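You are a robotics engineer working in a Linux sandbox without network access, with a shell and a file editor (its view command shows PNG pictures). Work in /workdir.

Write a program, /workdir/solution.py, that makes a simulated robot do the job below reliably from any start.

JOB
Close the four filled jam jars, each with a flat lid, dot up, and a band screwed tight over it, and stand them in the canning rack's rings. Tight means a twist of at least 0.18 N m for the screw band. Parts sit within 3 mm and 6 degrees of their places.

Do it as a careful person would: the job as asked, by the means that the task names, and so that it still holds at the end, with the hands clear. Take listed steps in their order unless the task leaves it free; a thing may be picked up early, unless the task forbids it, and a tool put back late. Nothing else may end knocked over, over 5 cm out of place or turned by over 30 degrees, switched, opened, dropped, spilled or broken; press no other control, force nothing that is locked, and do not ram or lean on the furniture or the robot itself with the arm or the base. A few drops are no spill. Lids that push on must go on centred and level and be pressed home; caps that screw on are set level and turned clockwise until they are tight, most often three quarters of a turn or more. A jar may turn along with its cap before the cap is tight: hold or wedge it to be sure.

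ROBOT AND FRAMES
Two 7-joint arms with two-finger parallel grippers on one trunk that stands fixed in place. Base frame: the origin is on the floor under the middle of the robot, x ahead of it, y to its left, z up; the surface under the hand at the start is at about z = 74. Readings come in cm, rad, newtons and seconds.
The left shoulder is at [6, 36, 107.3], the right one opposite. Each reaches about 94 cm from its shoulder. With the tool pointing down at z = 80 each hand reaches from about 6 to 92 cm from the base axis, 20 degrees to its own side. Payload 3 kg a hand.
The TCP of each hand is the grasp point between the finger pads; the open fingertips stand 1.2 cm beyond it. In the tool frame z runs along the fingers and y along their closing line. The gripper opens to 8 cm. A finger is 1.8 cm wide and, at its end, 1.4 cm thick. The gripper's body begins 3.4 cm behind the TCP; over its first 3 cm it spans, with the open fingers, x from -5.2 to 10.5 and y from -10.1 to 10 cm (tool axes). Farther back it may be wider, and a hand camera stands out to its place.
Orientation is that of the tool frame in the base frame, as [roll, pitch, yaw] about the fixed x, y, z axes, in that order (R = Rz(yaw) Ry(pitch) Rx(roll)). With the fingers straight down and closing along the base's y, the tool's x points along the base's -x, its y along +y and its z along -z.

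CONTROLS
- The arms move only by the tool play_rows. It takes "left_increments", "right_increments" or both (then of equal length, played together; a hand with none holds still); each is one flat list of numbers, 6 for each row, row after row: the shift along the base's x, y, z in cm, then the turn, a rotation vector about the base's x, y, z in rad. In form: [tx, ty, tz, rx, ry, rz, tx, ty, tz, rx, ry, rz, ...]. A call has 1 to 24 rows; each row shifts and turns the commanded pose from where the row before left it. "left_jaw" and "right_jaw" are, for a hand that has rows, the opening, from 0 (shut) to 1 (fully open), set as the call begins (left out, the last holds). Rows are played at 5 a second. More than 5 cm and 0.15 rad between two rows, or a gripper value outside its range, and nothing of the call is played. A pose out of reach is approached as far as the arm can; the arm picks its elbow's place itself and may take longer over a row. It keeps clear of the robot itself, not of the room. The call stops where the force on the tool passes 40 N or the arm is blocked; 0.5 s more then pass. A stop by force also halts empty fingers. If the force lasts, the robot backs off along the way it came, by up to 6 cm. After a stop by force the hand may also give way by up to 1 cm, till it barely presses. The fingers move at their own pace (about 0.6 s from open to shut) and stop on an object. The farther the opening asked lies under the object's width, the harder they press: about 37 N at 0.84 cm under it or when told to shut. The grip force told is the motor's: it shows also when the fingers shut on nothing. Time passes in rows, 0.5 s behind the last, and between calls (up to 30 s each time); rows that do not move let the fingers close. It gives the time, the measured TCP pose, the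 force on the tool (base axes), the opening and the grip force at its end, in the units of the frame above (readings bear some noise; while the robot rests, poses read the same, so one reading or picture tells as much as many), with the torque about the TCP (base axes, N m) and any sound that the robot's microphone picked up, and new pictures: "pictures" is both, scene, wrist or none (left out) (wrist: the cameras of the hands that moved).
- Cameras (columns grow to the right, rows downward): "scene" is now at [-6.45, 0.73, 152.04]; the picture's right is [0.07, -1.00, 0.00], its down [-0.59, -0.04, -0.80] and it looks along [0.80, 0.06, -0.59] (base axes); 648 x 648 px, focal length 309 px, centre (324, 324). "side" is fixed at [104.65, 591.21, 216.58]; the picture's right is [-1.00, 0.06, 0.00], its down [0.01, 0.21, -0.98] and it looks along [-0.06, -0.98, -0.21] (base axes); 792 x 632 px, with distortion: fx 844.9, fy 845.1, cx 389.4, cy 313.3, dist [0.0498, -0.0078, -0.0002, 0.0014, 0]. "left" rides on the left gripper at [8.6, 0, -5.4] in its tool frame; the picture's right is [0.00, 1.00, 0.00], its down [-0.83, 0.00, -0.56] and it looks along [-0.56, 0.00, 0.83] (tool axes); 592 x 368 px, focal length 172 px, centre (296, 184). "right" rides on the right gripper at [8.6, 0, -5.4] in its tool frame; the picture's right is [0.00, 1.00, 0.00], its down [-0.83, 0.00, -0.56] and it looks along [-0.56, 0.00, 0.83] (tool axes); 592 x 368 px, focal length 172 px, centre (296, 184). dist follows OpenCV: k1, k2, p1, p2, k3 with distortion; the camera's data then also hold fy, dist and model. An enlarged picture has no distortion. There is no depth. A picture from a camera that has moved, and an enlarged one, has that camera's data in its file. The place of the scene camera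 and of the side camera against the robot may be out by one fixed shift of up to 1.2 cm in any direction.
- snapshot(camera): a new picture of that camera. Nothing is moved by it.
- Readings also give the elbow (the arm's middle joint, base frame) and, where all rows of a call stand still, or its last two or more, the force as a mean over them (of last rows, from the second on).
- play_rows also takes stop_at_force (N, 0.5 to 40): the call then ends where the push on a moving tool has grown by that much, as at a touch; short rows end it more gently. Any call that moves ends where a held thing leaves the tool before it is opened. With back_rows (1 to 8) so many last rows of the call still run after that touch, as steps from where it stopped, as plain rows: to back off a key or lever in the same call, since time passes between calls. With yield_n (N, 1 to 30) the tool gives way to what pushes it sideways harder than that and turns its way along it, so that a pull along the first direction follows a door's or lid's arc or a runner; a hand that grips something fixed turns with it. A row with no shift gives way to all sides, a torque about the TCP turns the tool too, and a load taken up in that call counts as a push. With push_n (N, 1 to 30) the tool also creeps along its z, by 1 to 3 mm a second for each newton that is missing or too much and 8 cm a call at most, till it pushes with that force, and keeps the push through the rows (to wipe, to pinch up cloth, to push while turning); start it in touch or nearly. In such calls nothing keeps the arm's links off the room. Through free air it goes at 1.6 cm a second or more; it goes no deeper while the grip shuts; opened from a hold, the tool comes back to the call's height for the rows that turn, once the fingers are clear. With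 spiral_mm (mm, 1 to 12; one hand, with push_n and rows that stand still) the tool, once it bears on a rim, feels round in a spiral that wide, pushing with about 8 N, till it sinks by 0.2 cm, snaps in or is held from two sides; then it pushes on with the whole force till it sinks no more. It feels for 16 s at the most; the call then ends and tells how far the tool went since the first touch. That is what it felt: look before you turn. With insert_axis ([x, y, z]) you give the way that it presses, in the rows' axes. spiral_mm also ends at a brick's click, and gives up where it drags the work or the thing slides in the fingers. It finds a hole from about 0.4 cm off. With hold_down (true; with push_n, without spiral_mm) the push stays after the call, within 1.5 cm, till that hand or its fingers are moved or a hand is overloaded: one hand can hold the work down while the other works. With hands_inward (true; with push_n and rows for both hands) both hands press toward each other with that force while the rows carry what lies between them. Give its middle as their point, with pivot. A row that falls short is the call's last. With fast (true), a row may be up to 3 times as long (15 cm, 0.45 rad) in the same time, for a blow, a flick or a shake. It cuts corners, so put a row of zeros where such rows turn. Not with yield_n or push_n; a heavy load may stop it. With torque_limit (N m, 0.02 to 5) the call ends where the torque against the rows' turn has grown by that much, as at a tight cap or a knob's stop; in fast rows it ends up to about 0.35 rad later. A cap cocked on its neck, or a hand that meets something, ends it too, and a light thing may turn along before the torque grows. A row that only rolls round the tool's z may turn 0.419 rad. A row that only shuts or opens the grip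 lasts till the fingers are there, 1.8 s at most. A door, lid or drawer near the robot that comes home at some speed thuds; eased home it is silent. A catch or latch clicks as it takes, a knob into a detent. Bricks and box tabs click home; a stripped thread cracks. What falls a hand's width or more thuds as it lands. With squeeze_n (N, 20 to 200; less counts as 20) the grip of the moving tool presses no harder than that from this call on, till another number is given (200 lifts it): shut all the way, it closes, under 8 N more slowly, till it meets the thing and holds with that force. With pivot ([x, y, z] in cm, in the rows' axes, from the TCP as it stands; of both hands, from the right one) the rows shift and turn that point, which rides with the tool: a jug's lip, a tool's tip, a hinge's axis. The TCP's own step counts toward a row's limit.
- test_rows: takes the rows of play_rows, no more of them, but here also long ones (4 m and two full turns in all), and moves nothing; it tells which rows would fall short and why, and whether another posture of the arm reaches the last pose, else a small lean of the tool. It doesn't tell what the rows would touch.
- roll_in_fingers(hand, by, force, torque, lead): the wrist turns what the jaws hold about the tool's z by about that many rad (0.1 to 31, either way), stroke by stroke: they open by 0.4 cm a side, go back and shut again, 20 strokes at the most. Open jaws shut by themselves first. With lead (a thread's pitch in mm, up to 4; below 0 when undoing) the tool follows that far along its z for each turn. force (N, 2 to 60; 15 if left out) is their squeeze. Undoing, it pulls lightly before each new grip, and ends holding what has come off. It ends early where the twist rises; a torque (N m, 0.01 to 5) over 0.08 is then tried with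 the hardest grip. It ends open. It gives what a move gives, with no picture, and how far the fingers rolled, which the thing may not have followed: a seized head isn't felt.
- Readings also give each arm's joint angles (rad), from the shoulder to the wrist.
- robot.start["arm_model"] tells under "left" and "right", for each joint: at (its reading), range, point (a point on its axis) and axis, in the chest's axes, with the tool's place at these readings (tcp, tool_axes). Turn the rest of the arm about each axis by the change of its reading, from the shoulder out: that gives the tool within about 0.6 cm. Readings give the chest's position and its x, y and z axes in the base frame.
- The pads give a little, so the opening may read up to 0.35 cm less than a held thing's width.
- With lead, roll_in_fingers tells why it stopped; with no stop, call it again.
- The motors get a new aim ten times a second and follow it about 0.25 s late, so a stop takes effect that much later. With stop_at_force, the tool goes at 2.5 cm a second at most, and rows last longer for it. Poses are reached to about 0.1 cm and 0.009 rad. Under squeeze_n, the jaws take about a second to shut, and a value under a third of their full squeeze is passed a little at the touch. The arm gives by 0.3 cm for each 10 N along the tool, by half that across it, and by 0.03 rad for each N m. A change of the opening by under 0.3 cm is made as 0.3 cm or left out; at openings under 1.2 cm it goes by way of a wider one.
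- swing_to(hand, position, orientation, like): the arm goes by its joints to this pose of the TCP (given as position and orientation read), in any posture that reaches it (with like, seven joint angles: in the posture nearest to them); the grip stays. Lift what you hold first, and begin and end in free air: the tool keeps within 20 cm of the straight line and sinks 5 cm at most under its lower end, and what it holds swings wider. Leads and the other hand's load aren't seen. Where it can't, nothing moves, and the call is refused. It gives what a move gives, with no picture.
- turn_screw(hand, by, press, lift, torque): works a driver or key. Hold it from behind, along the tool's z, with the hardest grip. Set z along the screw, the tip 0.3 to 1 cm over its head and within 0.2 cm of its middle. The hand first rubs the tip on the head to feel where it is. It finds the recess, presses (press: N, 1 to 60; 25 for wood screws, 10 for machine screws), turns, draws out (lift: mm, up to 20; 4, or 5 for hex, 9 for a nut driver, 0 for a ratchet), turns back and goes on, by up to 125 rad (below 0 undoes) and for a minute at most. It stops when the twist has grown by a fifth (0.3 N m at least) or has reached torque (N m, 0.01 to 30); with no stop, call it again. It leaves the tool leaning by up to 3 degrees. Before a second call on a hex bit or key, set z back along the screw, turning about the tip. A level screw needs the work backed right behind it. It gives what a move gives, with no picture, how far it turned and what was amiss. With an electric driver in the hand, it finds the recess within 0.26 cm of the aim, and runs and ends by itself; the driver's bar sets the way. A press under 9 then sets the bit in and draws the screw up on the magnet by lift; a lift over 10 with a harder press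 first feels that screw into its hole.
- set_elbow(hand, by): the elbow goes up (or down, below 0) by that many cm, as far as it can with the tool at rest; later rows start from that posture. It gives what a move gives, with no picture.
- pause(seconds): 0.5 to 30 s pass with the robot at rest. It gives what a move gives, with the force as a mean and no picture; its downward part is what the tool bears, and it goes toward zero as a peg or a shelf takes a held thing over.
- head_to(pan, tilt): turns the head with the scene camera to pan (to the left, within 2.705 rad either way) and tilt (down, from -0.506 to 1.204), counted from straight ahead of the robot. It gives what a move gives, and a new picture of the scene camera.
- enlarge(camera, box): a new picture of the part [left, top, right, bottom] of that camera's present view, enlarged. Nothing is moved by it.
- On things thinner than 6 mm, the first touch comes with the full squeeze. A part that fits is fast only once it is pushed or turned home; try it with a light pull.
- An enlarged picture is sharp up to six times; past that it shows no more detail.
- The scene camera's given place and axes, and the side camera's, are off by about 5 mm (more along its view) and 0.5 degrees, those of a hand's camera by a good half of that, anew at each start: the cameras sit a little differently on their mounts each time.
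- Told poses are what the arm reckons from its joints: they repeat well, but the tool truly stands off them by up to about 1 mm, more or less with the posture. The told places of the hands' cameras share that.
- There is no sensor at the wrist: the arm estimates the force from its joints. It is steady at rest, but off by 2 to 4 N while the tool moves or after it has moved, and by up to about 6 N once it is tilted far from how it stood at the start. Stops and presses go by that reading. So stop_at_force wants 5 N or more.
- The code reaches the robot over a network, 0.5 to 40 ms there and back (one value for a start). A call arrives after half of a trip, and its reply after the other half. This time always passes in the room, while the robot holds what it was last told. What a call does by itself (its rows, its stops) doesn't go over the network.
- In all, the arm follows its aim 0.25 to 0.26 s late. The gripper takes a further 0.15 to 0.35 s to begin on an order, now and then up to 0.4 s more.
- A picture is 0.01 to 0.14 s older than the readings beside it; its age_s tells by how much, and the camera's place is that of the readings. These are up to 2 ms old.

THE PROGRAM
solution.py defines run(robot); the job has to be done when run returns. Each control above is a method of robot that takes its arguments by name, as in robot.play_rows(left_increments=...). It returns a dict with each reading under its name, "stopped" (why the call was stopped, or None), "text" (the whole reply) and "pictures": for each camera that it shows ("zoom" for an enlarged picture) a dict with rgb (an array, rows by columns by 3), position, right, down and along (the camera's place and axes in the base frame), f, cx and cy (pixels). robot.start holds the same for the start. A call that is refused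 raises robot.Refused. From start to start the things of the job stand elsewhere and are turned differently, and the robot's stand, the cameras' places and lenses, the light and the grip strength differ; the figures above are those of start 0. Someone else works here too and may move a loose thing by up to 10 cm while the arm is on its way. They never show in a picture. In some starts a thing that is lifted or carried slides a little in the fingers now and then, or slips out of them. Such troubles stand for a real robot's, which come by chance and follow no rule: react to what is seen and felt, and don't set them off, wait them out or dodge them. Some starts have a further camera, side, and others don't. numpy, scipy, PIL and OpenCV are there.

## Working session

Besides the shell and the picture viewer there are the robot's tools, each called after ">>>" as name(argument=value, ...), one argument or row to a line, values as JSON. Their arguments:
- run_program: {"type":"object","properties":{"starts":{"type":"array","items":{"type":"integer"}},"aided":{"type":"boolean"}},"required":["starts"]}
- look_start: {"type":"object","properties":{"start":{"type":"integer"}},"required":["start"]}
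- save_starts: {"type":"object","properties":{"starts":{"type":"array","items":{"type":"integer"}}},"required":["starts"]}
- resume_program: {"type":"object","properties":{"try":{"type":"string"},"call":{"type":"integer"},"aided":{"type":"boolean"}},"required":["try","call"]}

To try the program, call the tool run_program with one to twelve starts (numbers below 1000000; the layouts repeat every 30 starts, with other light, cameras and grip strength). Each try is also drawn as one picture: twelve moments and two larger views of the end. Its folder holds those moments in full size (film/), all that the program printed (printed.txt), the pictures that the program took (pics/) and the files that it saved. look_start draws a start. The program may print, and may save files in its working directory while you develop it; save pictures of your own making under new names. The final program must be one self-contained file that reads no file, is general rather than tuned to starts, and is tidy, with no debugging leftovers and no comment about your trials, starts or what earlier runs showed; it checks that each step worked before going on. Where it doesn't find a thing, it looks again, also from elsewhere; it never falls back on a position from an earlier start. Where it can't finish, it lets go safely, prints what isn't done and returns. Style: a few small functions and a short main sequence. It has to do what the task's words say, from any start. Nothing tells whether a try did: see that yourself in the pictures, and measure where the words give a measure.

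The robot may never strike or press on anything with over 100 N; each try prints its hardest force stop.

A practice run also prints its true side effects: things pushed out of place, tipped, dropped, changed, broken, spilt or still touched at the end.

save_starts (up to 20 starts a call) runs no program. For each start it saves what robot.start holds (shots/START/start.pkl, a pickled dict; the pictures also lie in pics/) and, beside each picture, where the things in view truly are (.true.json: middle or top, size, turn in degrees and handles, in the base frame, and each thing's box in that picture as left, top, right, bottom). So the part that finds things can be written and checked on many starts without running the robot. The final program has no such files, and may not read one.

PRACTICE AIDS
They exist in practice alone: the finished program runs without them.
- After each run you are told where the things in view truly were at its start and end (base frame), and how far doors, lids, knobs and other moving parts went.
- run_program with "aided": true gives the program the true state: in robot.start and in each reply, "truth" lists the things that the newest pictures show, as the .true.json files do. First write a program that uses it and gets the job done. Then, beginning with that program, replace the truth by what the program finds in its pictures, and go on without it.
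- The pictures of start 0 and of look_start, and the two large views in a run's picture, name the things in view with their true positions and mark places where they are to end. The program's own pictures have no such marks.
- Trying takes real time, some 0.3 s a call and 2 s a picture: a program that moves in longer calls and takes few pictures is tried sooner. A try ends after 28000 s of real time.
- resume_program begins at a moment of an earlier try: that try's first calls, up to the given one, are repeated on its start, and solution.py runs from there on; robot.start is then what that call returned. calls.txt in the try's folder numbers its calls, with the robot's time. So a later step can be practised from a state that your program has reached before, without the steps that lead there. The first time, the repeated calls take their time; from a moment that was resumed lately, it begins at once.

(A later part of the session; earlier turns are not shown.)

```bash
cd /workdir && cat mk.sh && wc -l src/* && cat src/a_head.py src/b_vision.py
```

```text
#!/bin/sh
cd /workdir; cat src/a_head.py src/b_vision.py src/c_arm.py src/d_bench.py src/e_job.py > solution.py
[ "$1" = final ] || cat exp/dev.py >> solution.py
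python3 -c "exec(open('solution.py').read())" && wc -l solution.py
  171 src/a_head.py
  309 src/b_vision.py
  193 src/c_arm.py
  137 src/d_bench.py
  279 src/e_job.py
 1089 total
"""Closes four jam jars and stands them in the canning rack.

Each jar is stood on a free spot of the board, gets its lid and its band, is
screwed tight while it is pressed down, and is then carried to a ring. All
places come from the hand cameras. Lengths are in cm, angles in rad.
"""
from contextlib import suppress
from dataclasses import dataclass, replace
from functools import partial

import cv2
import numpy as np
from scipy.optimize import least_squares
from scipy.spatial.transform import Rotation

UP = np.array([0.0, 0.0, 1.0])
DOWN = np.diag([-1.0, 1.0, -1.0])
TABLE = 74.0
BOARD = TABLE + 0.8
PLATE = BOARD + 0.7

# Half sections as (radius, height), counted from the middle of the top face.
SECTION = {
    "jar": [(2.32, 0.0), (2.32, -1.3), (2.7, -2.0), (2.7, -6.5), (2.33, -6.8)],
    "lid": [(2.35, 0.0), (2.35, -0.45)],
    "band": [(2.5, 0.0), (2.65, -0.16), (2.67, -1.41)],
    "ring": [(3.0, 2.25), (3.25, 2.25)],
}
JAM = [(2.1, -0.68), (2.1, -1.3), (2.46, -2.1), (2.46, -5.7), (2.3, -6.33)]
MOUTH = [(2.1, 0.0), (2.1, -0.68)]
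LIP = [(1.94, 0.0), (1.94, -0.15)]
RINGS = np.array([(x, y, 0.0) for x in (-4.41, 4.41) for y in (-4.41, 4.41)])
HOLES = np.vstack([RINGS, [(0, 0, 0)]] + [[(d, 0, 0), (0, d, 0)] for d in (-7.82, -3.61, 3.61, 7.82)])
HANDLES = np.array([(x, y, 3.9) for x in (-10.7, 10.7) for y in np.linspace(-1.8, 1.8, 7)])

# How far over the jar's rim the top of a lid, of a tight band and of a loose band lies.
LID_RISE, TIGHT_RISE, LOOSE_RISE = 0.28, 0.4, 0.9

# The twist that a band has to resist, in N m; it is well over the least that counts as tight.
TWIST = 0.25

# How far a band has to be turned before it can be tight.
THREAD = 7.6

# The part of the table that is mapped, seen from above.
CELL = 0.25
GRID = np.stack(np.meshgrid(np.arange(48, 102, CELL), np.arange(-62, 62, CELL), 0, indexing="ij"), -1)[:, :, 0]

# How far a thing may be from where it is thought to be: three shifts, then three turns.
ANY_WAY = (0.4, 0.4, 0.3, 0.12, 0.12, 0.08)
IN_HAND = (0.3, 0.3, 0.3, 0.06, 0.06, 0.06)
LEVEL = (0.3, 0.3, 0.2, 0.0, 0.0, 0.0)
IN_PLANE = (0.3, 0.3, 0.0, 0.0, 0.0, 0.0)

# Where a thing is aimed at in turn, in the tool's axes, if it catches on an edge.
NUDGES = 0.12 * np.array([(0, 0, 0), (0, 1, 0), (0, -1, 0), (1, 0.5, 0), (-1, -0.5, 0), (1, -0.5, 0), (-1, 0.5, 0)])

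MARGINS = (0.25, 0.75, 1.5)
HOVER = 7.5 * UP
RANDOM = np.random.default_rng(0)


@dataclass(frozen=True)
class Part:
    """How a kind of part is looked at and held."""
    size: float             # half the width of a close picture
    sure: float             # the least match that counts as seen, with no load in the way
    width: float = 0.0      # between the pads
    depth: float = 0.0      # of the pads' touch under its top
    back: tuple = (0, 0)    # of the TCP behind that touch, upright and on top of that when leaning
    give: float = 0.0       # how much higher it may be gripped
    skew: float = 0.0       # how far the closing line may be from level
    squeeze: float = 0.0
    play: float = 0.35      # how much higher than its goal it may come to rest
    slant: float = 0.06     # how far it may be tipped there
    leans: tuple = ()


PARTS = {
    "jar": Part(5.5, 0.25, 5.35, 2.5, (0.3, 0.7), 0.4, 0.1, 35, 0.7, 0.14,
                (0, 0.15, 0.3, 0.45, 0.6, 0.8, 1.05, -0.25, -0.45, -0.6)),
    "lid": Part(3.2, 0.55, 4.62, 0.15, (0.7, 0.2), 0.6, 0.3, 20, 1.1, 0.05, (0, 0.15, 0.3, 0.45, 0.6)),
    "band": Part(3.8, 0.45, 5.3, 0.55, (0.68, 0), 0.5, 0.32, 25, 0.22, 0.06, (0, 0.15, 0.3, 0.45, 0.6)),
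    "ring": Part(3.0, 0.5),
}
FOOT_LEANS = (1.9, 2.1, 2.3, 2.5)   # for a lying jar that is taken by its foot


class Trouble(Exception):
    """A step did not work out; the table has to be looked at anew."""


# ------------------------------------------------------------------ geometry

def unit(vectors):
    return vectors / np.maximum(np.linalg.norm(vectors, axis=-1, keepdims=True), 1e-9)


def turn(vector):
    return Rotation.from_rotvec(vector).as_matrix()


def tipping(start, end):
    """The shortest turn, as a rotation vector, that takes one direction to another."""
    hinge = np.cross(start, end)
    return unit(hinge) * np.arctan2(np.linalg.norm(hinge, axis=-1), end @ start)[..., None]


def spokes(count):
    angle = np.arange(count) * 2 * np.pi / count
    return np.stack([np.cos(angle), np.sin(angle), 0 * angle], 1)


def apart(one, other):
    """The distance between places as seen from above."""
    return np.linalg.norm((one - other)[..., :2], axis=-1)


@dataclass(eq=False)
class Thing:
    """A part, given by the middle of its top face and its own axes.

    A jar has one layer on it with its lid, and two with its band as well.
    """
    kind: str
    top: np.ndarray
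    frame: np.ndarray
    match: float = 0.0
    layers: int = 0

    @property
    def axis(self):
        return self.frame[:, 2]

    @property
    def tilt(self):
        return np.arccos(np.clip(self.axis[2], -1, 1))

    @property
    def middle(self):
        return self.top - 3.4 * self.axis * (self.kind == "jar")

    def at(self, points):
        return self.top + np.asarray(points) @ self.frame.T

    def over(self, place):
        """The thing moved sideways to a place."""
        return replace(self, top=np.r_[place[:2], self.top[2]])

    def reversed(self):
        """The thing in the same place, end over end."""
        return replace(self, top=self.at(SECTION[self.kind][-1][1] * UP), frame=self.frame @ DOWN)

    def surface(self, count=80):
        """Points all over the thing; of the rack, those of its handles."""
        if self.kind == "rack":
            return self.at(np.vstack([HANDLES, HANDLES * [0.94, 1.2, 1]]))
        section = np.array([(0, 0)] + SECTION[self.kind])
        line = np.linspace(section[:-1], section[1:], count // 4).reshape(-1, 1, 2)
        return self.at((line[..., :1] * spokes(count) + line[..., 1:] * UP).reshape(-1, 3))


def level(kind, top, axis=UP, **more):
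    return Thing(kind, np.array(top, float), turn(tipping(UP, axis)), **more)


def cells(points):
    """The rows and columns of the map under some places."""
    index = np.round((points[..., :2] - GRID[0, 0, :2]) / CELL).astype(int)
    return tuple(np.moveaxis(np.clip(index, 0, np.subtract(GRID.shape[:2], 1)), -1, 0))


# -------------------------------------------------------------------- seeing

class View:
    """A hand camera's picture as three tints that are nought on the board.

    The tints are light, red and purple. The table has no purple either, glass
    and jam have much of it, and gold has less than none.
    """

    def __init__(self, shot, arm):
        self.arm = arm
        self.origin = np.array(shot["position"])
        self.axes = np.array([shot["right"], shot["down"], shot["along"]]).T
        self.focus = shot["f"]
        self.centre = np.array([shot["cx"], shot["cy"]]) - 0.5
        self.logs = np.log(cv2.GaussianBlur(np.float32(shot["rgb"]), (0, 0), 0.8) + 4)

    def balance(self):
        """The colour of the board, which is the greenest large patch in view."""
        red = self.logs[..., 0] - self.logs[..., 1]
        return np.median(self.logs[red < np.percentile(red, 8) + 0.1], axis=0)

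    def pixels(self, points, mount=None):
        mount = self.arm.mount if mount is None else mount
        ray = (points - self.origin) @ self.axes - mount[..., :3]
        ray = ray - np.cross(mount[..., 3:], ray)
        return ray[..., :2] / np.maximum(ray[..., 2:], 0.1) * self.focus + self.centre

    def shows(self, point):
        pixel = self.pixels(point)
        return (pixel > 5).all() and (pixel < np.subtract(self.logs.shape[1::-1], 5)).all()

    def tints(self, points, mount=None):
        """The tints at a grid of places; not a number where it is out of view."""
        where = np.float32(self.pixels(points, mount))
        logs = cv2.remap(self.logs, where, None, cv2.INTER_LINEAR, borderValue=[np.nan] * 3)
        return (logs - self.arm.green) @ [[0, 1, 0.77], [1, -1, -1.77], [0, 0, 1]]


def edge(section, eye, tint, count=32, hole=False, centre=(0, 0, 0)):
    """Points, outward normals and tint steps of the line where a round shape is seen to end."""
    section = np.array(section)
    if not hole:
        section = np.vstack([section, section * [-1, 1]])
    radial = spokes(count)
    eye = eye - centre
    eyes = np.stack([radial @ eye, np.full(count, eye[2])], 1)
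    rays = unit(section - eyes[:, None])
    ahead = unit([0, section[:, 1].mean()] - eyes)[:, None]
    aside = ahead[..., 0] * rays[..., 1] - ahead[..., 1] * rays[..., 0]
    pick = aside.argmin(1) if hole else aside.argmax(1)
    ray = rays[np.arange(count), pick]
    points = centre + radial * section[pick, :1] + UP * section[pick, 1:]
    return points, UP * ray[:, :1] - radial * ray[:, 1:], np.tile(tint, (count, 1))


def flanks(section, eye, tint, count=12):
    """The same for the two straight sides of a tall round shape."""
    radii, heights = np.array(section)[::-1].T
    height = np.tile(np.linspace(heights[0], heights[-1], count), 2)[:, None]
    radius = np.interp(height, heights, radii)
    spread = np.arccos(min(1, radii.max() / np.hypot(*eye[:2])))
    angle = np.arctan2(eye[1], eye[0]) + np.repeat([-spread, spread], count)
    radial = np.stack([np.cos(angle), np.sin(angle), 0 * angle], 1)
    return radial * radius + UP * height, radial, np.tile(tint, (2 * count, 1)) * np.sin(spread)


def only(line, keep):
    return [column[keep] for column in line]


def below_top(line, eye, radius):
    """The part of a line on a jar's body that a round top does not hide."""
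    points = line[0]
    crossing = eye + (points - eye) * eye[2] / (eye[2] - points[:, 2:])
    return only(line, (points[:, 2] < -1.5) & ((apart(crossing, 0) > radius) | (eye[2] < 0)))


def edges_of(thing, eye):
    """All edges by which a part is known, in its own frame."""
    ink, jam, glass, gold, dark = np.array([(-1, 1, 0), (0, 4, 0), (0, 0, 7), (0, 0, -4), (-1.2, 0, 0)])
    if thing.kind in ("rack", "ring"):
        centres, count = (HOLES, 12) if thing.kind == "rack" else (np.zeros((1, 3)), 32)
        return [edge([(0.755, 0), (0.755, -0.15)], eye, dark, count, True, centre) for centre in centres]
    on_jar = (thing.kind == "jar") * UP
    marks = [edge([(radius, 0)], eye, step, centre=LID_RISE * on_jar)
             for radius, step in ((0.648, ink), (1.353, -ink), (1.514, ink))]
    lip = edge(LIP, eye, -gold, 64, True, TIGHT_RISE * on_jar)
    band = [edge(SECTION["band"], eye, gold, 64, centre=TIGHT_RISE * on_jar), only(lip, lip[0][:, :2] @ eye[:2] > 0)]
    if thing.kind != "jar":
        return marks if thing.kind == "lid" else band
    outlines = [line(shape, eye, glass) for line in (edge, flanks) for shape in (SECTION["jar"], JAM)]
    if not thing.layers:
        return outlines + [edge(MOUTH, eye, jam, 64, hole=True)] * int(unit(eye)[2] > 0.35)
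    if unit(eye)[2] < 0.5:
        marks, band = [], band[:1]
    return [below_top(line, eye, 2.05 + 0.3 * thing.layers) for line in outlines] + marks + band * (thing.layers == 2)


def matcher(thing, views, gap):
    """A function that tells how well the pictures show the thing's edges, from -1 to 1.

    It takes rows of changes: a shift and a turn of the thing, then optionally
    a shift and a turn of the camera on its mount.
    """
    probes = []
    for view in views:
        eye = (view.origin - thing.top) @ thing.frame
        points, normals, steps = map(np.vstack, zip(*edges_of(thing, eye)))
        width = max(gap, np.linalg.norm(eye) / view.focus)
        pairs = np.vstack([points - width * normals, points + width * normals])
        probes.append((view, pairs @ thing.frame.T, steps))

    def match(changes):
        turns = turn(changes[:, 3:6]).transpose(0, 2, 1)
        total, count = 0, 0
        for view, pairs, steps in probes:
            mount = view.arm.mount + changes[:, None, 6:] if changes.shape[1] > 6 else None
            places = thing.top + changes[:, None, :3] + pairs @ turns
            inside, outside = np.split(view.tints(places, mount), 2, axis=1)
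            contrast = np.tanh(((inside - outside) * steps).sum(2))
            total, count = total + np.nansum(contrast, 1), count + len(steps)
        return total / count
    return match


def climb(score, spread, rounds, tries=120):
    """Cross-entropy search for the change with the best score; also tells how sure it is."""
    best, scatter = np.zeros(len(spread)), np.diag(np.square(spread))
    for number in range(rounds):
        guesses = RANDOM.multivariate_normal(best, scatter, tries * (1 if number else 4))
        good = guesses[np.argsort(-score(guesses))[:tries // 6]]
        scatter = 0.4 * scatter + 0.6 * (good - best).T @ (good - best) / len(good)
        best = good.mean(0)
    return best


def shifted(thing, change):
    return replace(thing, top=thing.top + change[:3], frame=turn(change[3:6]) @ thing.frame)


def no_cost(thing, changes):
    return 0


def fit(thing, views, spread, stages=(0.3, 0.1, 0.03), rounds=14, cost=no_cost):
    """The thing moved to where the pictures show it best; spread is how far it may be off."""
    for gap in stages:
        match = matcher(thing, views, gap)
        change = climb(lambda changes: match(changes) - cost(thing, changes),
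                       np.multiply(spread, gap / stages[0]), rounds)
        thing = shifted(thing, change)
    return replace(thing, match=matcher(thing, views, 0.07)(np.zeros((1, 6)))[0])


def refit(guess, views, spread):
    """The best of a wide fit and two narrow ones; where the pictures leave a doubt, it stays near the guess."""
    def cost(thing, changes=0):
        offset = np.r_[thing.top - guess.top, tipping(guess.axis, thing.axis)] + changes
        return 0.012 * np.square(offset / np.maximum(spread, 0.01)).sum(-1)
    slid = fit(guess, views, np.multiply(spread, [1, 1, 0, 0, 0, 0]), (0.3, 0.1))
    fits = [fit(start, views, np.divide(spread, 3), (0.1, 0.03), cost=cost) for start in (guess, slid)]
    return max(fits + [fit(guess, views, spread, cost=cost)], key=lambda found: found.match - cost(found))


def calibrate(arm, rack, views):
    """Finds how the camera sits on the hand from views of the rack; gives the misfit in pixels."""
    for spread in 0.5, 0.2:
        fits = [fit(rack, [view], np.multiply(spread, [1, 1, 1, 0.02, 0.02, 0.05]), rounds=20) for view in views]
        seen = [view.pixels(found.at(HOLES)) for view, found in zip(views, fits)]

        def misfit(guess):
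            holes = shifted(rack, np.r_[guess[6:8], 0, 0, 0, guess[8]]).at(HOLES)
            misses = [view.pixels(holes, guess[:6]) - pixels for view, pixels in zip(views, seen)]
            return np.r_[np.ravel(misses), guess[:3] / 0.3, guess[3:6] / 0.005]
        solution = least_squares(misfit, np.zeros(9), loss="soft_l1")
        arm.mount = solution.x[:6]
        rack = shifted(rack, np.r_[solution.x[6:8], 0, 0, 0, solution.x[8]])
    return np.abs(solution.fun).mean()


# -------------------------------------------------------------------- survey

def from_above(views, height):
    """The three tints on a level plane over the table, each as a stack of one map for each view."""
    return np.moveaxis([view.tints(GRID + height * UP) for view in views], -1, 0)


def share(holds, tint):
    """For each place, the share of the views that show it in which something holds."""
    return np.float32(holds.sum(0) / np.maximum(np.isfinite(tint).sum(0), 1))


def blur(image, width):
    return cv2.GaussianBlur(np.float32(image), (0, 0), width / CELL)


def disc(radius):
    return cv2.getStructuringElement(cv2.MORPH_ELLIPSE, (2 * round(radius / CELL) + 1,) * 2)


def peaks(image, least, height):
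    """The places where a map has its highest tops."""
    tops = (image >= cv2.dilate(image, disc(2.0))) & (image > least)
    return GRID[tops][np.argsort(-image[tops])[:12]] + height * UP


def best_apart(things, least, room):
    """The things that match well, leaving out each that is in the room of a better one."""
    kept = []
    for thing in sorted(things, key=lambda thing: -thing.match):
        if thing.match > least and all(np.linalg.norm(thing.middle - other.middle) > room for other in kept):
            kept.append(thing)
    return kept


def fit_seen(thing, views, spread, stages=(0.4, 0.2)):
    views = [view for view in views if view.shows(thing.middle)]
    return fit(thing, views, spread, stages, rounds=10) if len(views) > 1 else thing


def find_rack(views):
    """The rack by the pattern of its holes, with its x axis toward a handle."""
    light = from_above(views, PLATE)[0]
    dark = share(light < -0.7, light)
    dark = blur(dark, 0.4) - blur(dark, 1.2)
    guesses = []
    for yaw in np.arange(0, np.pi / 2, 0.06):
        pattern = np.zeros((81, 81), np.float32)
        pattern[tuple(np.round(HOLES @ turn(yaw * UP).T / CELL + 40).astype(int).T[:2])] = 1
        fitness = cv2.filter2D(dark, -1, pattern)
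        top = GRID.reshape(-1, 3)[fitness.argmax()] + PLATE * UP
        guesses.append(Thing("rack", top, turn(yaw * UP), fitness.max()))
    rack = fit_seen(max(guesses, key=lambda guess: guess.match), views, [0.3, 0.3, 0, 0, 0, 0.03])

    def wire(rack):
        lines = rack.at(np.array([HANDLES, HANDLES * [1.07, 1, 1]]))
        purple = np.array([view.tints(lines)[..., 2] for view in views])
        return np.nansum(purple[:, 0] - purple[:, 1])
    return max(rack, replace(rack, frame=rack.frame @ turn(np.pi / 2 * UP)), key=wire)


def find_ground(views):
    """A map of how high the board, the plates on it and the clutter behind it stand."""
    _, red, purple = from_above(views, BOARD)
    green = blur(share((red < 0.14) & (purple < 0.14), red) > 0, 0.25) > 0.6
    _, labels, sizes, _ = cv2.connectedComponentsWithStats(np.uint8(green))
    bare = labels == 1 + sizes[1:, cv2.CC_STAT_AREA].argmax()
    corners = cv2.boxPoints(cv2.minAreaRect(cv2.findNonZero(np.uint8(bare))))
    board = cv2.fillConvexPoly(np.zeros(bare.shape, np.uint8), np.int32(corners.round()), 1) > 0
    plates = cv2.morphologyEx(np.uint8(board & ~bare), cv2.MORPH_OPEN, np.ones((25, 25), np.uint8))
    light, red, purple = from_above(views, TABLE)
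    paper, plush = (red < 0.45) & (light > -0.3), (red > 0.75) & (light + red > 0.2)
    clutter = share((purple > 0.12) & (paper | plush), red) > 0.7
    clutter[:int(corners[:, 1].max()) - 24] = False
    clutter = cv2.morphologyEx(np.uint8(clutter & ~board), cv2.MORPH_OPEN, disc(1.0))
    behind = np.maximum.accumulate(cv2.dilate(clutter, disc(0.5)), axis=0)
    rise = np.minimum(1.8 * CELL * np.cumsum(behind, axis=0), 27)
    return np.float32(np.where(board, BOARD + 0.6 * plates, TABLE + rise))


def find_lids(views, region):
    lids = []
    for height in BOARD + np.array([0.6, 2.1, 7.1, 7.8]):
        purple = from_above(views, height)[2]
        dots = share(purple > 0.45, purple)
        for top in peaks((blur(dots, 0.35) - 1.4 * blur(dots, 1.0)) * region, 0.08, height):
            lids.append(fit_seen(level("lid", top), views, [0.2, 0.2, 0.3, 0.03, 0.03, 0], (0.3, 0.15)))
    return best_apart(lids, 0.2, 2.0)


def find_bands(views, region):
    bands, hoop = [], np.float32(disc(2.6)) - np.pad(disc(2.0), 2)
    for height in BOARD + np.array([1.2, 7.0, 7.7]):
        purple = from_above(views, height)[2]
        gold = share(purple < -0.18, purple) ** 2
        for top in peaks(cv2.filter2D(gold, -1, hoop / hoop.sum()) * region, 0.12, height):
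            bands.append(fit_seen(level("band", top), views, [0.5, 0.5, 0.3, 0, 0, 0]))
    return best_apart(bands, 0.3, 2.0)


def find_jars(views, region):
    """Jars that stand, lean or lie."""
    height = BOARD + 2.8
    light, red, purple = from_above(views, height)
    jam = share((purple > 0.3) & (light + red < 0.35), red)
    jars = []
    for middle in peaks(blur(jam * region, 1.5), 0.25, height):
        standing = fit_seen(level("jar", middle + 4 * UP), views, [0.8, 0.8, 0.3, 0.2, 0.2, 0], (0.5,))
        lying = [level("jar", middle + 3.4 * axis - 0.5 * UP, axis) for axis in spokes(8)]
        lying = [fit_seen(jar, views, [0.9, 0.9, 0.4, 0, 0, 0.25], (0.5,)) for jar in lying]
        best = max(lying, key=lambda jar: jar.match)
        for guess in [standing] + [replace(jar, layers=layers) for jar in (best, best.reversed()) for layers in (0, 2)]:
            jars.append(fit_seen(guess, views, [0.4, 0.4, 0.2, 0.08, 0.08, 0.1], (0.3, 0.15)))
    resting = [jar for jar in jars if jar.tilt < 1.8 and TABLE - 0.8 < jar.surface(16)[:, 2].min() < PLATE + 2.5]
    return best_apart(resting, 0.27, 4.5)


def find_parts(views, ground):
    """The jars with what is on them, and the loose lids and bands."""
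    board = np.uint8(ground == np.float32(BOARD))
    region = (cv2.dilate(board, disc(13.0)) > 0) & (ground < PLATE) & (GRID[..., 0] > 51)
    jars, loose = find_jars(views, region), []
    for layers, rise, found in (1, LID_RISE, find_lids(views, region)), (2, TIGHT_RISE, find_bands(views, region)):
        jars += [level("jar", part.top - rise * UP, match=layers, layers=layers)
                 for part in found if part.top[2] > BOARD + 6]
        loose += [part for part in found if part.top[2] <= BOARD + 6]
    return best_apart(jars, 0, 4.5)[:4] + loose
```

```bash
cd /workdir && cat src/c_arm.py src/d_bench.py
```

```text
# -------------------------------------------------------------------- moving

def block(xs, ys, zs):
    """Points about 1 cm apart on the faces of a box."""
    lines = [np.linspace(low, high, int(high - low) + 2) for low, high in (xs, ys, zs)]
    grid = np.stack(np.meshgrid(*lines), -1).reshape(-1, 3)
    return grid[((grid == grid.min(0)) | (grid == grid.max(0))).any(1)]


# The hand in its tool frame: palm (two steps), box on its back, camera and wrist.
HAND = np.vstack([block((-2.4, 2.4), (-10.1, 10.1), (-4.3, -3.4)),
                  block((-3.2, 3.2), (-10.1, 10.1), (-6.3, -5.4)),
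                  block((-5.2, -3.2), (-2.2, 2.2), (-8.5, -4.5)),
                  block((6.5, 11.0), (-2.2, 2.2), (-9.0, -4.5))]
                 + [4.5 * spokes(16) - depth * UP for depth in (10, 15, 21)])
FINGER = block((-0.9, 0.9), (0.0, 1.4), (-0.7, 1.2))
CAMERA = np.array([8.6, 0.0, -5.4])
CAMERA_AXES = np.array([[0, -0.827, -0.5624], [1, 0, 0], [0, -0.5624, 0.827]])


def hand_points(opening):
    finger = FINGER + [0, opening / 2, 0]
    return np.vstack([HAND, finger, finger * [1, -1, 1]])


def tool(yaw, lean=0.0):
    """The fingers-down frame, with the camera's side raised by lean, then turned by yaw."""
    return turn(np.multiply.outer(yaw, UP)) @ DOWN @ turn([0, lean, 0])


class Arm:
    """One arm with its gripper and its camera."""

    def __init__(self, robot, side):
        self.robot, self.side = robot, side
        self.sign = 1 if side == "left" else -1
        self.shoulder = np.array([6.0, 36.0 * self.sign, 107.3])
        self.posture = robot.start[side + "_joint angles"]
        self.mount = np.zeros(6)
        self.green = None
        self.load, self.origin = None, None
        self.read(robot.start)

    def read(self, reply):
        self.place = np.array(reply[self.side + "_position"])
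        self.frame = Rotation.from_euler("xyz", reply[self.side + "_orientation"]).as_matrix()
        self.pose = self.aim = self.place, self.frame
        self.width = reply[self.side + "_width"]
        return reply.get("stopped")

    def bearing(self, place):
        offset = place - self.shoulder
        return np.arctan2(offset[..., 1], offset[..., 0])

    def angles(self, place, frame):
        """A frame as its tipping from straight down, and its roll from the middle of the wrist's range."""
        swing = tipping(-UP, frame[..., 2])
        upright = turn(-swing) @ frame @ DOWN
        middle = self.bearing(place) - 0.785 * self.sign
        roll = np.arctan2(upright[..., 1, 0], upright[..., 0, 0]) - middle
        return swing, (roll + np.pi) % (2 * np.pi) - np.pi, middle

    def wrist(self, place, frame):
        """Where the wrist joint is: behind the tool and off its axis toward the shoulder."""
        along = frame[..., 2]
        inward = np.cross(along, np.cross(self.shoulder - place, along))
        return place - 20.7 * along + 8.8 * unit(inward)

    def spare(self, place, frame):
        """The reach that is left at a pose; below nought where it cannot be taken."""
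        stretch = np.linalg.norm(self.wrist(place, frame) - self.shoulder, axis=-1)
        return np.where(abs(self.angles(place, frame)[1]) < 2.6, 71.6 - stretch, -1)

    def path(self, start, end, shift=4.0, twist=0.14):
        """Poses on the way from one to another, about so far from each other."""
        ends = []
        for pose in start, end:
            swing, roll, middle = self.angles(*pose)
            ends.append(np.r_[pose[0], swing, roll + middle])
        span = ends[1] - ends[0]
        count = max(np.linalg.norm(span[:3]) / shift, (np.linalg.norm(span[3:6]) + abs(span[6])) / twist)
        steps = np.linspace(*ends, int(count) + 2)
        return steps[:, :3], turn(steps[:, 3:6]) @ tool(steps[:, 6])

    def rows(self, *way):
        places, frames = self.path(*way)
        turns = Rotation.from_matrix(frames[1:] @ frames[:-1].transpose(0, 2, 1)).as_rotvec()
        return np.hstack([np.diff(places, axis=0), turns])

    def reaches(self, *poses):
        """Asks the robot whether the arm gets through these poses."""
        rows = np.vstack([self.rows(*leg, 20, 0.7) for leg in zip((self.pose,) + poses, poses)])
        try:
            reply = self.robot.test_rows(**{self.side + "_increments": rows.ravel().tolist()})
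        except self.robot.Refused:
            return False
        return "fall short" not in reply["text"]

    def play(self, rows, opening=None, **options):
        """Plays rows and tells why they were stopped, if they were."""
        if opening is not None:
            options[self.side + "_jaw"] = min(1.0, opening / 8)
        for first in range(0, len(rows), 24):
            options[self.side + "_increments"] = np.ravel(rows[first:first + 24]).tolist()
            stopped = self.read(self.robot.play_rows(**options))
            if stopped:
                return stopped

    def move(self, place, frame=None, within=0.4, **options):
        """Goes through free air to a pose, correcting until it is so near.

        Rows count from the pose last aimed at, so that small misses do not add up.
        """
        frame = self.aim[1] if frame is None else frame
        for _ in range(3):
            stopped = self.play(np.vstack([self.rows(self.aim, (place, frame)), np.zeros(6)]), **options)
            if stopped:
                raise Trouble(f"the {self.side} arm was stopped: {stopped}")
            miss = np.linalg.norm(place - self.place) + 2 * np.linalg.norm(frame - self.frame)
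            if miss < within:
                self.aim = place, frame
                return
        if miss > 0.6:
            raise Trouble(f"the {self.side} arm fell short")

    def feel(self, drop):
        """Sinks until the hand meets something; tells whether it did."""
        rows = self.rows(self.aim, (self.aim[0] - drop * UP, self.aim[1]), 0.1)
        return bool(self.play(rows, stop_at_force=7))

    def jaws(self, opening, **options):
        aim = self.aim
        self.play(np.zeros((5, 6)), opening, **options)
        self.aim = aim

    def view(self, box):
        box = np.clip(box, 0, [592, 368, 592, 368]).astype(int).tolist()
        return View(self.robot.enlarge(camera=self.side, box=box)["pictures"]["zoom"], self)

    def look(self, point, radius):
        """An enlarged picture of what lies round a point."""
        ray = ((point - self.place) @ self.frame - CAMERA) @ CAMERA_AXES
        centre, half = 172 * ray[:2] / ray[2] + [296, 184], 172 * radius / ray[2]
        return self.view(np.r_[centre - half, centre + half])

    def locate(self, thing, spread, others=()):
        """Looks closely at a thing where it is thought to be; gives it as it is seen, and the view."""
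        view = self.look(thing.middle, PARTS[thing.kind].size)
        seen = refit(thing, [view, *others], spread)
        if fit(seen, [view], spread, ()).match < PARTS[thing.kind].sure * (0.6 if self.load else 1):
            raise Trouble(f"a {thing.kind} is not where it was")
        return seen, view

    def held(self):
        """The thing in the fingers, where it is now."""
        return replace(self.load, top=self.place + self.frame @ self.load.top, frame=self.frame @ self.load.frame)

    def hold(self, thing):
        self.load = replace(thing, top=(thing.top - self.place) @ self.frame, frame=self.frame.T @ thing.frame)

    def scan(self, offset):
        """Three views of its side of the table."""
        views = []
        for eye, frame in ((50, 24, 112), DOWN), ((75, 38, 115), tool(np.pi, 0.35)), ((75, 12, 115), tool(np.pi, 0.35)):
            self.move(np.multiply(eye, [1, self.sign, 1]) + offset - frame @ CAMERA, frame, within=4)
            views.append(self.view([96, 0, 496, 248]))
        if self.green is None:
            self.green = views[-1].balance()
        self.park()
        return views

    def circle(self, point, offset):
        """Four views of a point from different sides."""
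        views, bearing = [], self.bearing(point)
        for aside, lean, roll, distance in (0, 0.5, 2.9, 20), (0, 0.5, 1.3, 20), (0, 0.5, -0.3, 20), (0.5, 0.3, 1.5, 16):
            outward = bearing + aside * self.sign
            frame = turn([lean * np.sin(outward), -lean * np.cos(outward), 0]) @ tool(bearing - roll * self.sign)
            self.move(point + offset * [0.5, 0.5, 0] - distance * frame[:, 2], frame, within=4)
            views.append(self.look(point, 9.5))
        self.park()
        return views

    def park(self):
        """Rises, draws back to its own side and takes its first posture again."""
        home = np.array([38.0, 46.0 * self.sign, 104.0])
        if np.linalg.norm(self.place - home) > 1:
            if self.place[2] < 94:
                self.play(self.rows(self.aim, (np.r_[self.place[:2], 94], self.frame)))
            self.move(home, DOWN)
            self.read(self.robot.swing_to(hand=self.side, position=home.tolist(),
                                          orientation=[np.pi, 0, np.pi], like=self.posture))


# ------------------------------------------------------------------ planning

@dataclass
class Plan:
    """Which arm takes a thing in which pose, and in which pose it leaves it at its goal."""
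    score: float
    arm: Arm
    thing: Thing
    take: tuple
    goal: Thing
    give: tuple


def standoff(place, frame):
    """The pose from which the camera sees past a held thing to its goal."""
    return place + HOVER - 12 * max(0, frame[2, 0]) * unit(frame[:, 0] * [1, 1, 0]), frame


def gaps(points, heights):
    """For each set of points, how far it stays over a map of heights."""
    return (points[..., 2] - heights[cells(points)]).min(-1)


def best_grip(arm, thing, lean, maps):
    """The best pose round a thing with the tool leaning so far from its axis, and its score."""
    part = PARTS[thing.kind]
    yaws = np.arctan2(thing.axis[1], thing.axis[0]) + np.arange(36) * np.pi / 18
    frames = turn(tipping(UP, thing.axis)) @ tool(yaws, lean)
    depth = part.depth if np.cos(lean) > 0 else 6.8 - part.depth
    places = thing.top - depth * thing.axis - np.dot(part.back, [1, abs(np.sin(lean))]) * frames[..., 2]
    points = places[:, None] + hand_points(part.width + 1.4) @ frames.transpose(0, 2, 1)
    room = np.array([gaps(points, heights) for heights in maps])
    lift = np.clip(0.2 - room[0], 0, part.give)
    room = (room + lift > 0.1).sum(0)
    spare, skew = arm.spare(places, frames), abs(frames[:, 2, 1])
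    score = (room - 15 * (room < 2) + np.minimum(spare, 2) - 2 * lift - 4 * skew - 4 * (1 + frames[:, 2, 2])
             - 0.1 * abs(arm.angles(places, frames)[1]) - 0.15 * (lean != 0) - 0.5 * (lean < 0))
    score[(room == 0) | (spare < 0.3) | (skew > part.skew)] = -np.inf
    best = score.argmax()
    return score[best], (places[best] + lift[best] * UP, frames[best])


class Bench:
    """The two arms and what is known of the table."""

    def __init__(self, robot):
        self.arms = [Arm(robot, side) for side in ("left", "right")]
        self.calibrated = False
        self.doubt = 0      # how many rounds in a row have failed
        self.turned = 0     # how far the newest band has been screwed on
        self.rack, self.ground, self.things = None, None, []

    def survey(self):
        """Finds everything anew, each time from slightly different places."""
        for arm in self.arms:
            arm.park()
        offset = RANDOM.uniform(-2.5, 2.5, 3)
        views = [view for arm in self.arms for view in arm.scan(offset)]
        if not self.calibrated:
            rack = find_rack(views)
            misfits = (calibrate(arm, rack, arm.circle(rack.top, offset)) for arm in self.arms)
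            if rack.match < 0.2 or max(misfits) > 1.5:
                raise Trouble("the rack was not seen well")
            self.calibrated = True
        self.rack, self.ground = find_rack(views), find_ground(views)
        self.things = find_parts(views, self.ground) + [level("ring", top) for top in self.rack.at(RINGS)]

    def all(self, kind):
        return [thing for thing in self.things if thing.kind == kind]

    def on(self, place, kind):
        """The thing of a kind that is at a place, if any."""
        return next((thing for thing in self.all(kind) if apart(thing.top, place) < 1.2), None)

    def note(self, old, new):
        self.things = [thing for thing in self.things if thing is not old] + [new]
        return new

    def maps(self, margins, *without):
        """Maps of heights with everything widened by a margin, leaving out what is at some things."""
        heights = self.ground.copy()
        for thing in self.things + [self.rack]:
            if all(apart(thing.top, other.top) > 1.2 for other in without):
                points = thing.surface()
                np.maximum.at(heights, cells(points), points[:, 2] + 0.3 + 0.4 * thing.layers)
        return [cv2.dilate(heights, disc(margin)) for margin in margins]

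    def spots(self, jar):
        """A map of how good each place of the board is for closing a jar, and one of the room there.

        Places near the lids are better, for a lid that falls into the rack cannot be got out.
        """
        heights, tall = self.maps((0, 5.2), jar)
        room = CELL * cv2.distanceTransform(np.uint8(heights == np.float32(BOARD)), cv2.DIST_L2, 5)
        reach = np.sort([apart(GRID, arm.shoulder) for arm in self.arms], axis=0)
        worth = room / (room + 3) * 6 - np.maximum(reach[0] - 73, 0) / 4 - np.maximum(reach[1] - 78, 0) / 5
        for lid in self.all("lid"):
            worth += np.clip(3.5 - apart(GRID, lid.top) / 10, 0, 1.6) / len(self.all("lid"))
        return np.float32(worth * (room > 3.1) * (tall < 80) * (reach[0] < 76) * (reach[1] < 85)), room

    def plan(self, thing, goals):
        """The best way to take a thing to one of some goals, or None."""
        if not goals:
            return None
        plans, maps = [], self.maps(MARGINS, thing)
        goal_maps = [self.maps(MARGINS, thing, goal) for goal in goals]
        for arm in self.arms:
            for lean in PARTS[thing.kind].leans if goals[0].tilt < 1 else FOOT_LEANS:
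                score, take = best_grip(arm, thing, lean, maps)
                for goal, there in zip(goals, goal_maps) if score > -np.inf else ():
                    more, give = best_grip(arm, goal, lean, there)
                    plans.append(Plan(score + more + goal.match + self.whim(), arm, thing, take, goal, give))
        for plan in sorted(plans, key=lambda plan: -plan.score)[:10]:
            way = (plan.take[0] + HOVER, plan.take[1]), plan.take, standoff(*plan.give), plan.give
            if plan.score > -np.inf and self.alone(plan.arm).reaches(*way):
                return plan

    def whim(self):
        """A chance value that grows when things fail in a row, so that other ways get tried."""
        return RANDOM.normal(0, np.clip(self.doubt - 1, 0, 2))

    def alone(self, arm):
        """Gets the other arm out of this one's way."""
        self.arms[arm is self.arms[0]].park()
        return arm

    def travel(self, arm, place, frame):
        """Goes to a pose, or as far over it as it takes to pass over all that is on the way."""
        self.alone(arm)
        points = np.vstack([hand_points(arm.width)] + ([arm.load.surface(16)] if arm.load else []))
        places, frames = arm.path((np.r_[arm.place[:2], place[2]], arm.frame), (place, frame), 1.0)
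        swept = places[:, None] + points @ frames.transpose(0, 2, 1)
        height = place[2] + max(0, 0.7 - gaps(swept, self.maps([1.5])[0]).min())
        if arm.place[2] < height - 0.3:
            arm.move(np.r_[arm.place[:2], height])
        arm.move(np.r_[place[:2], height], frame)
```

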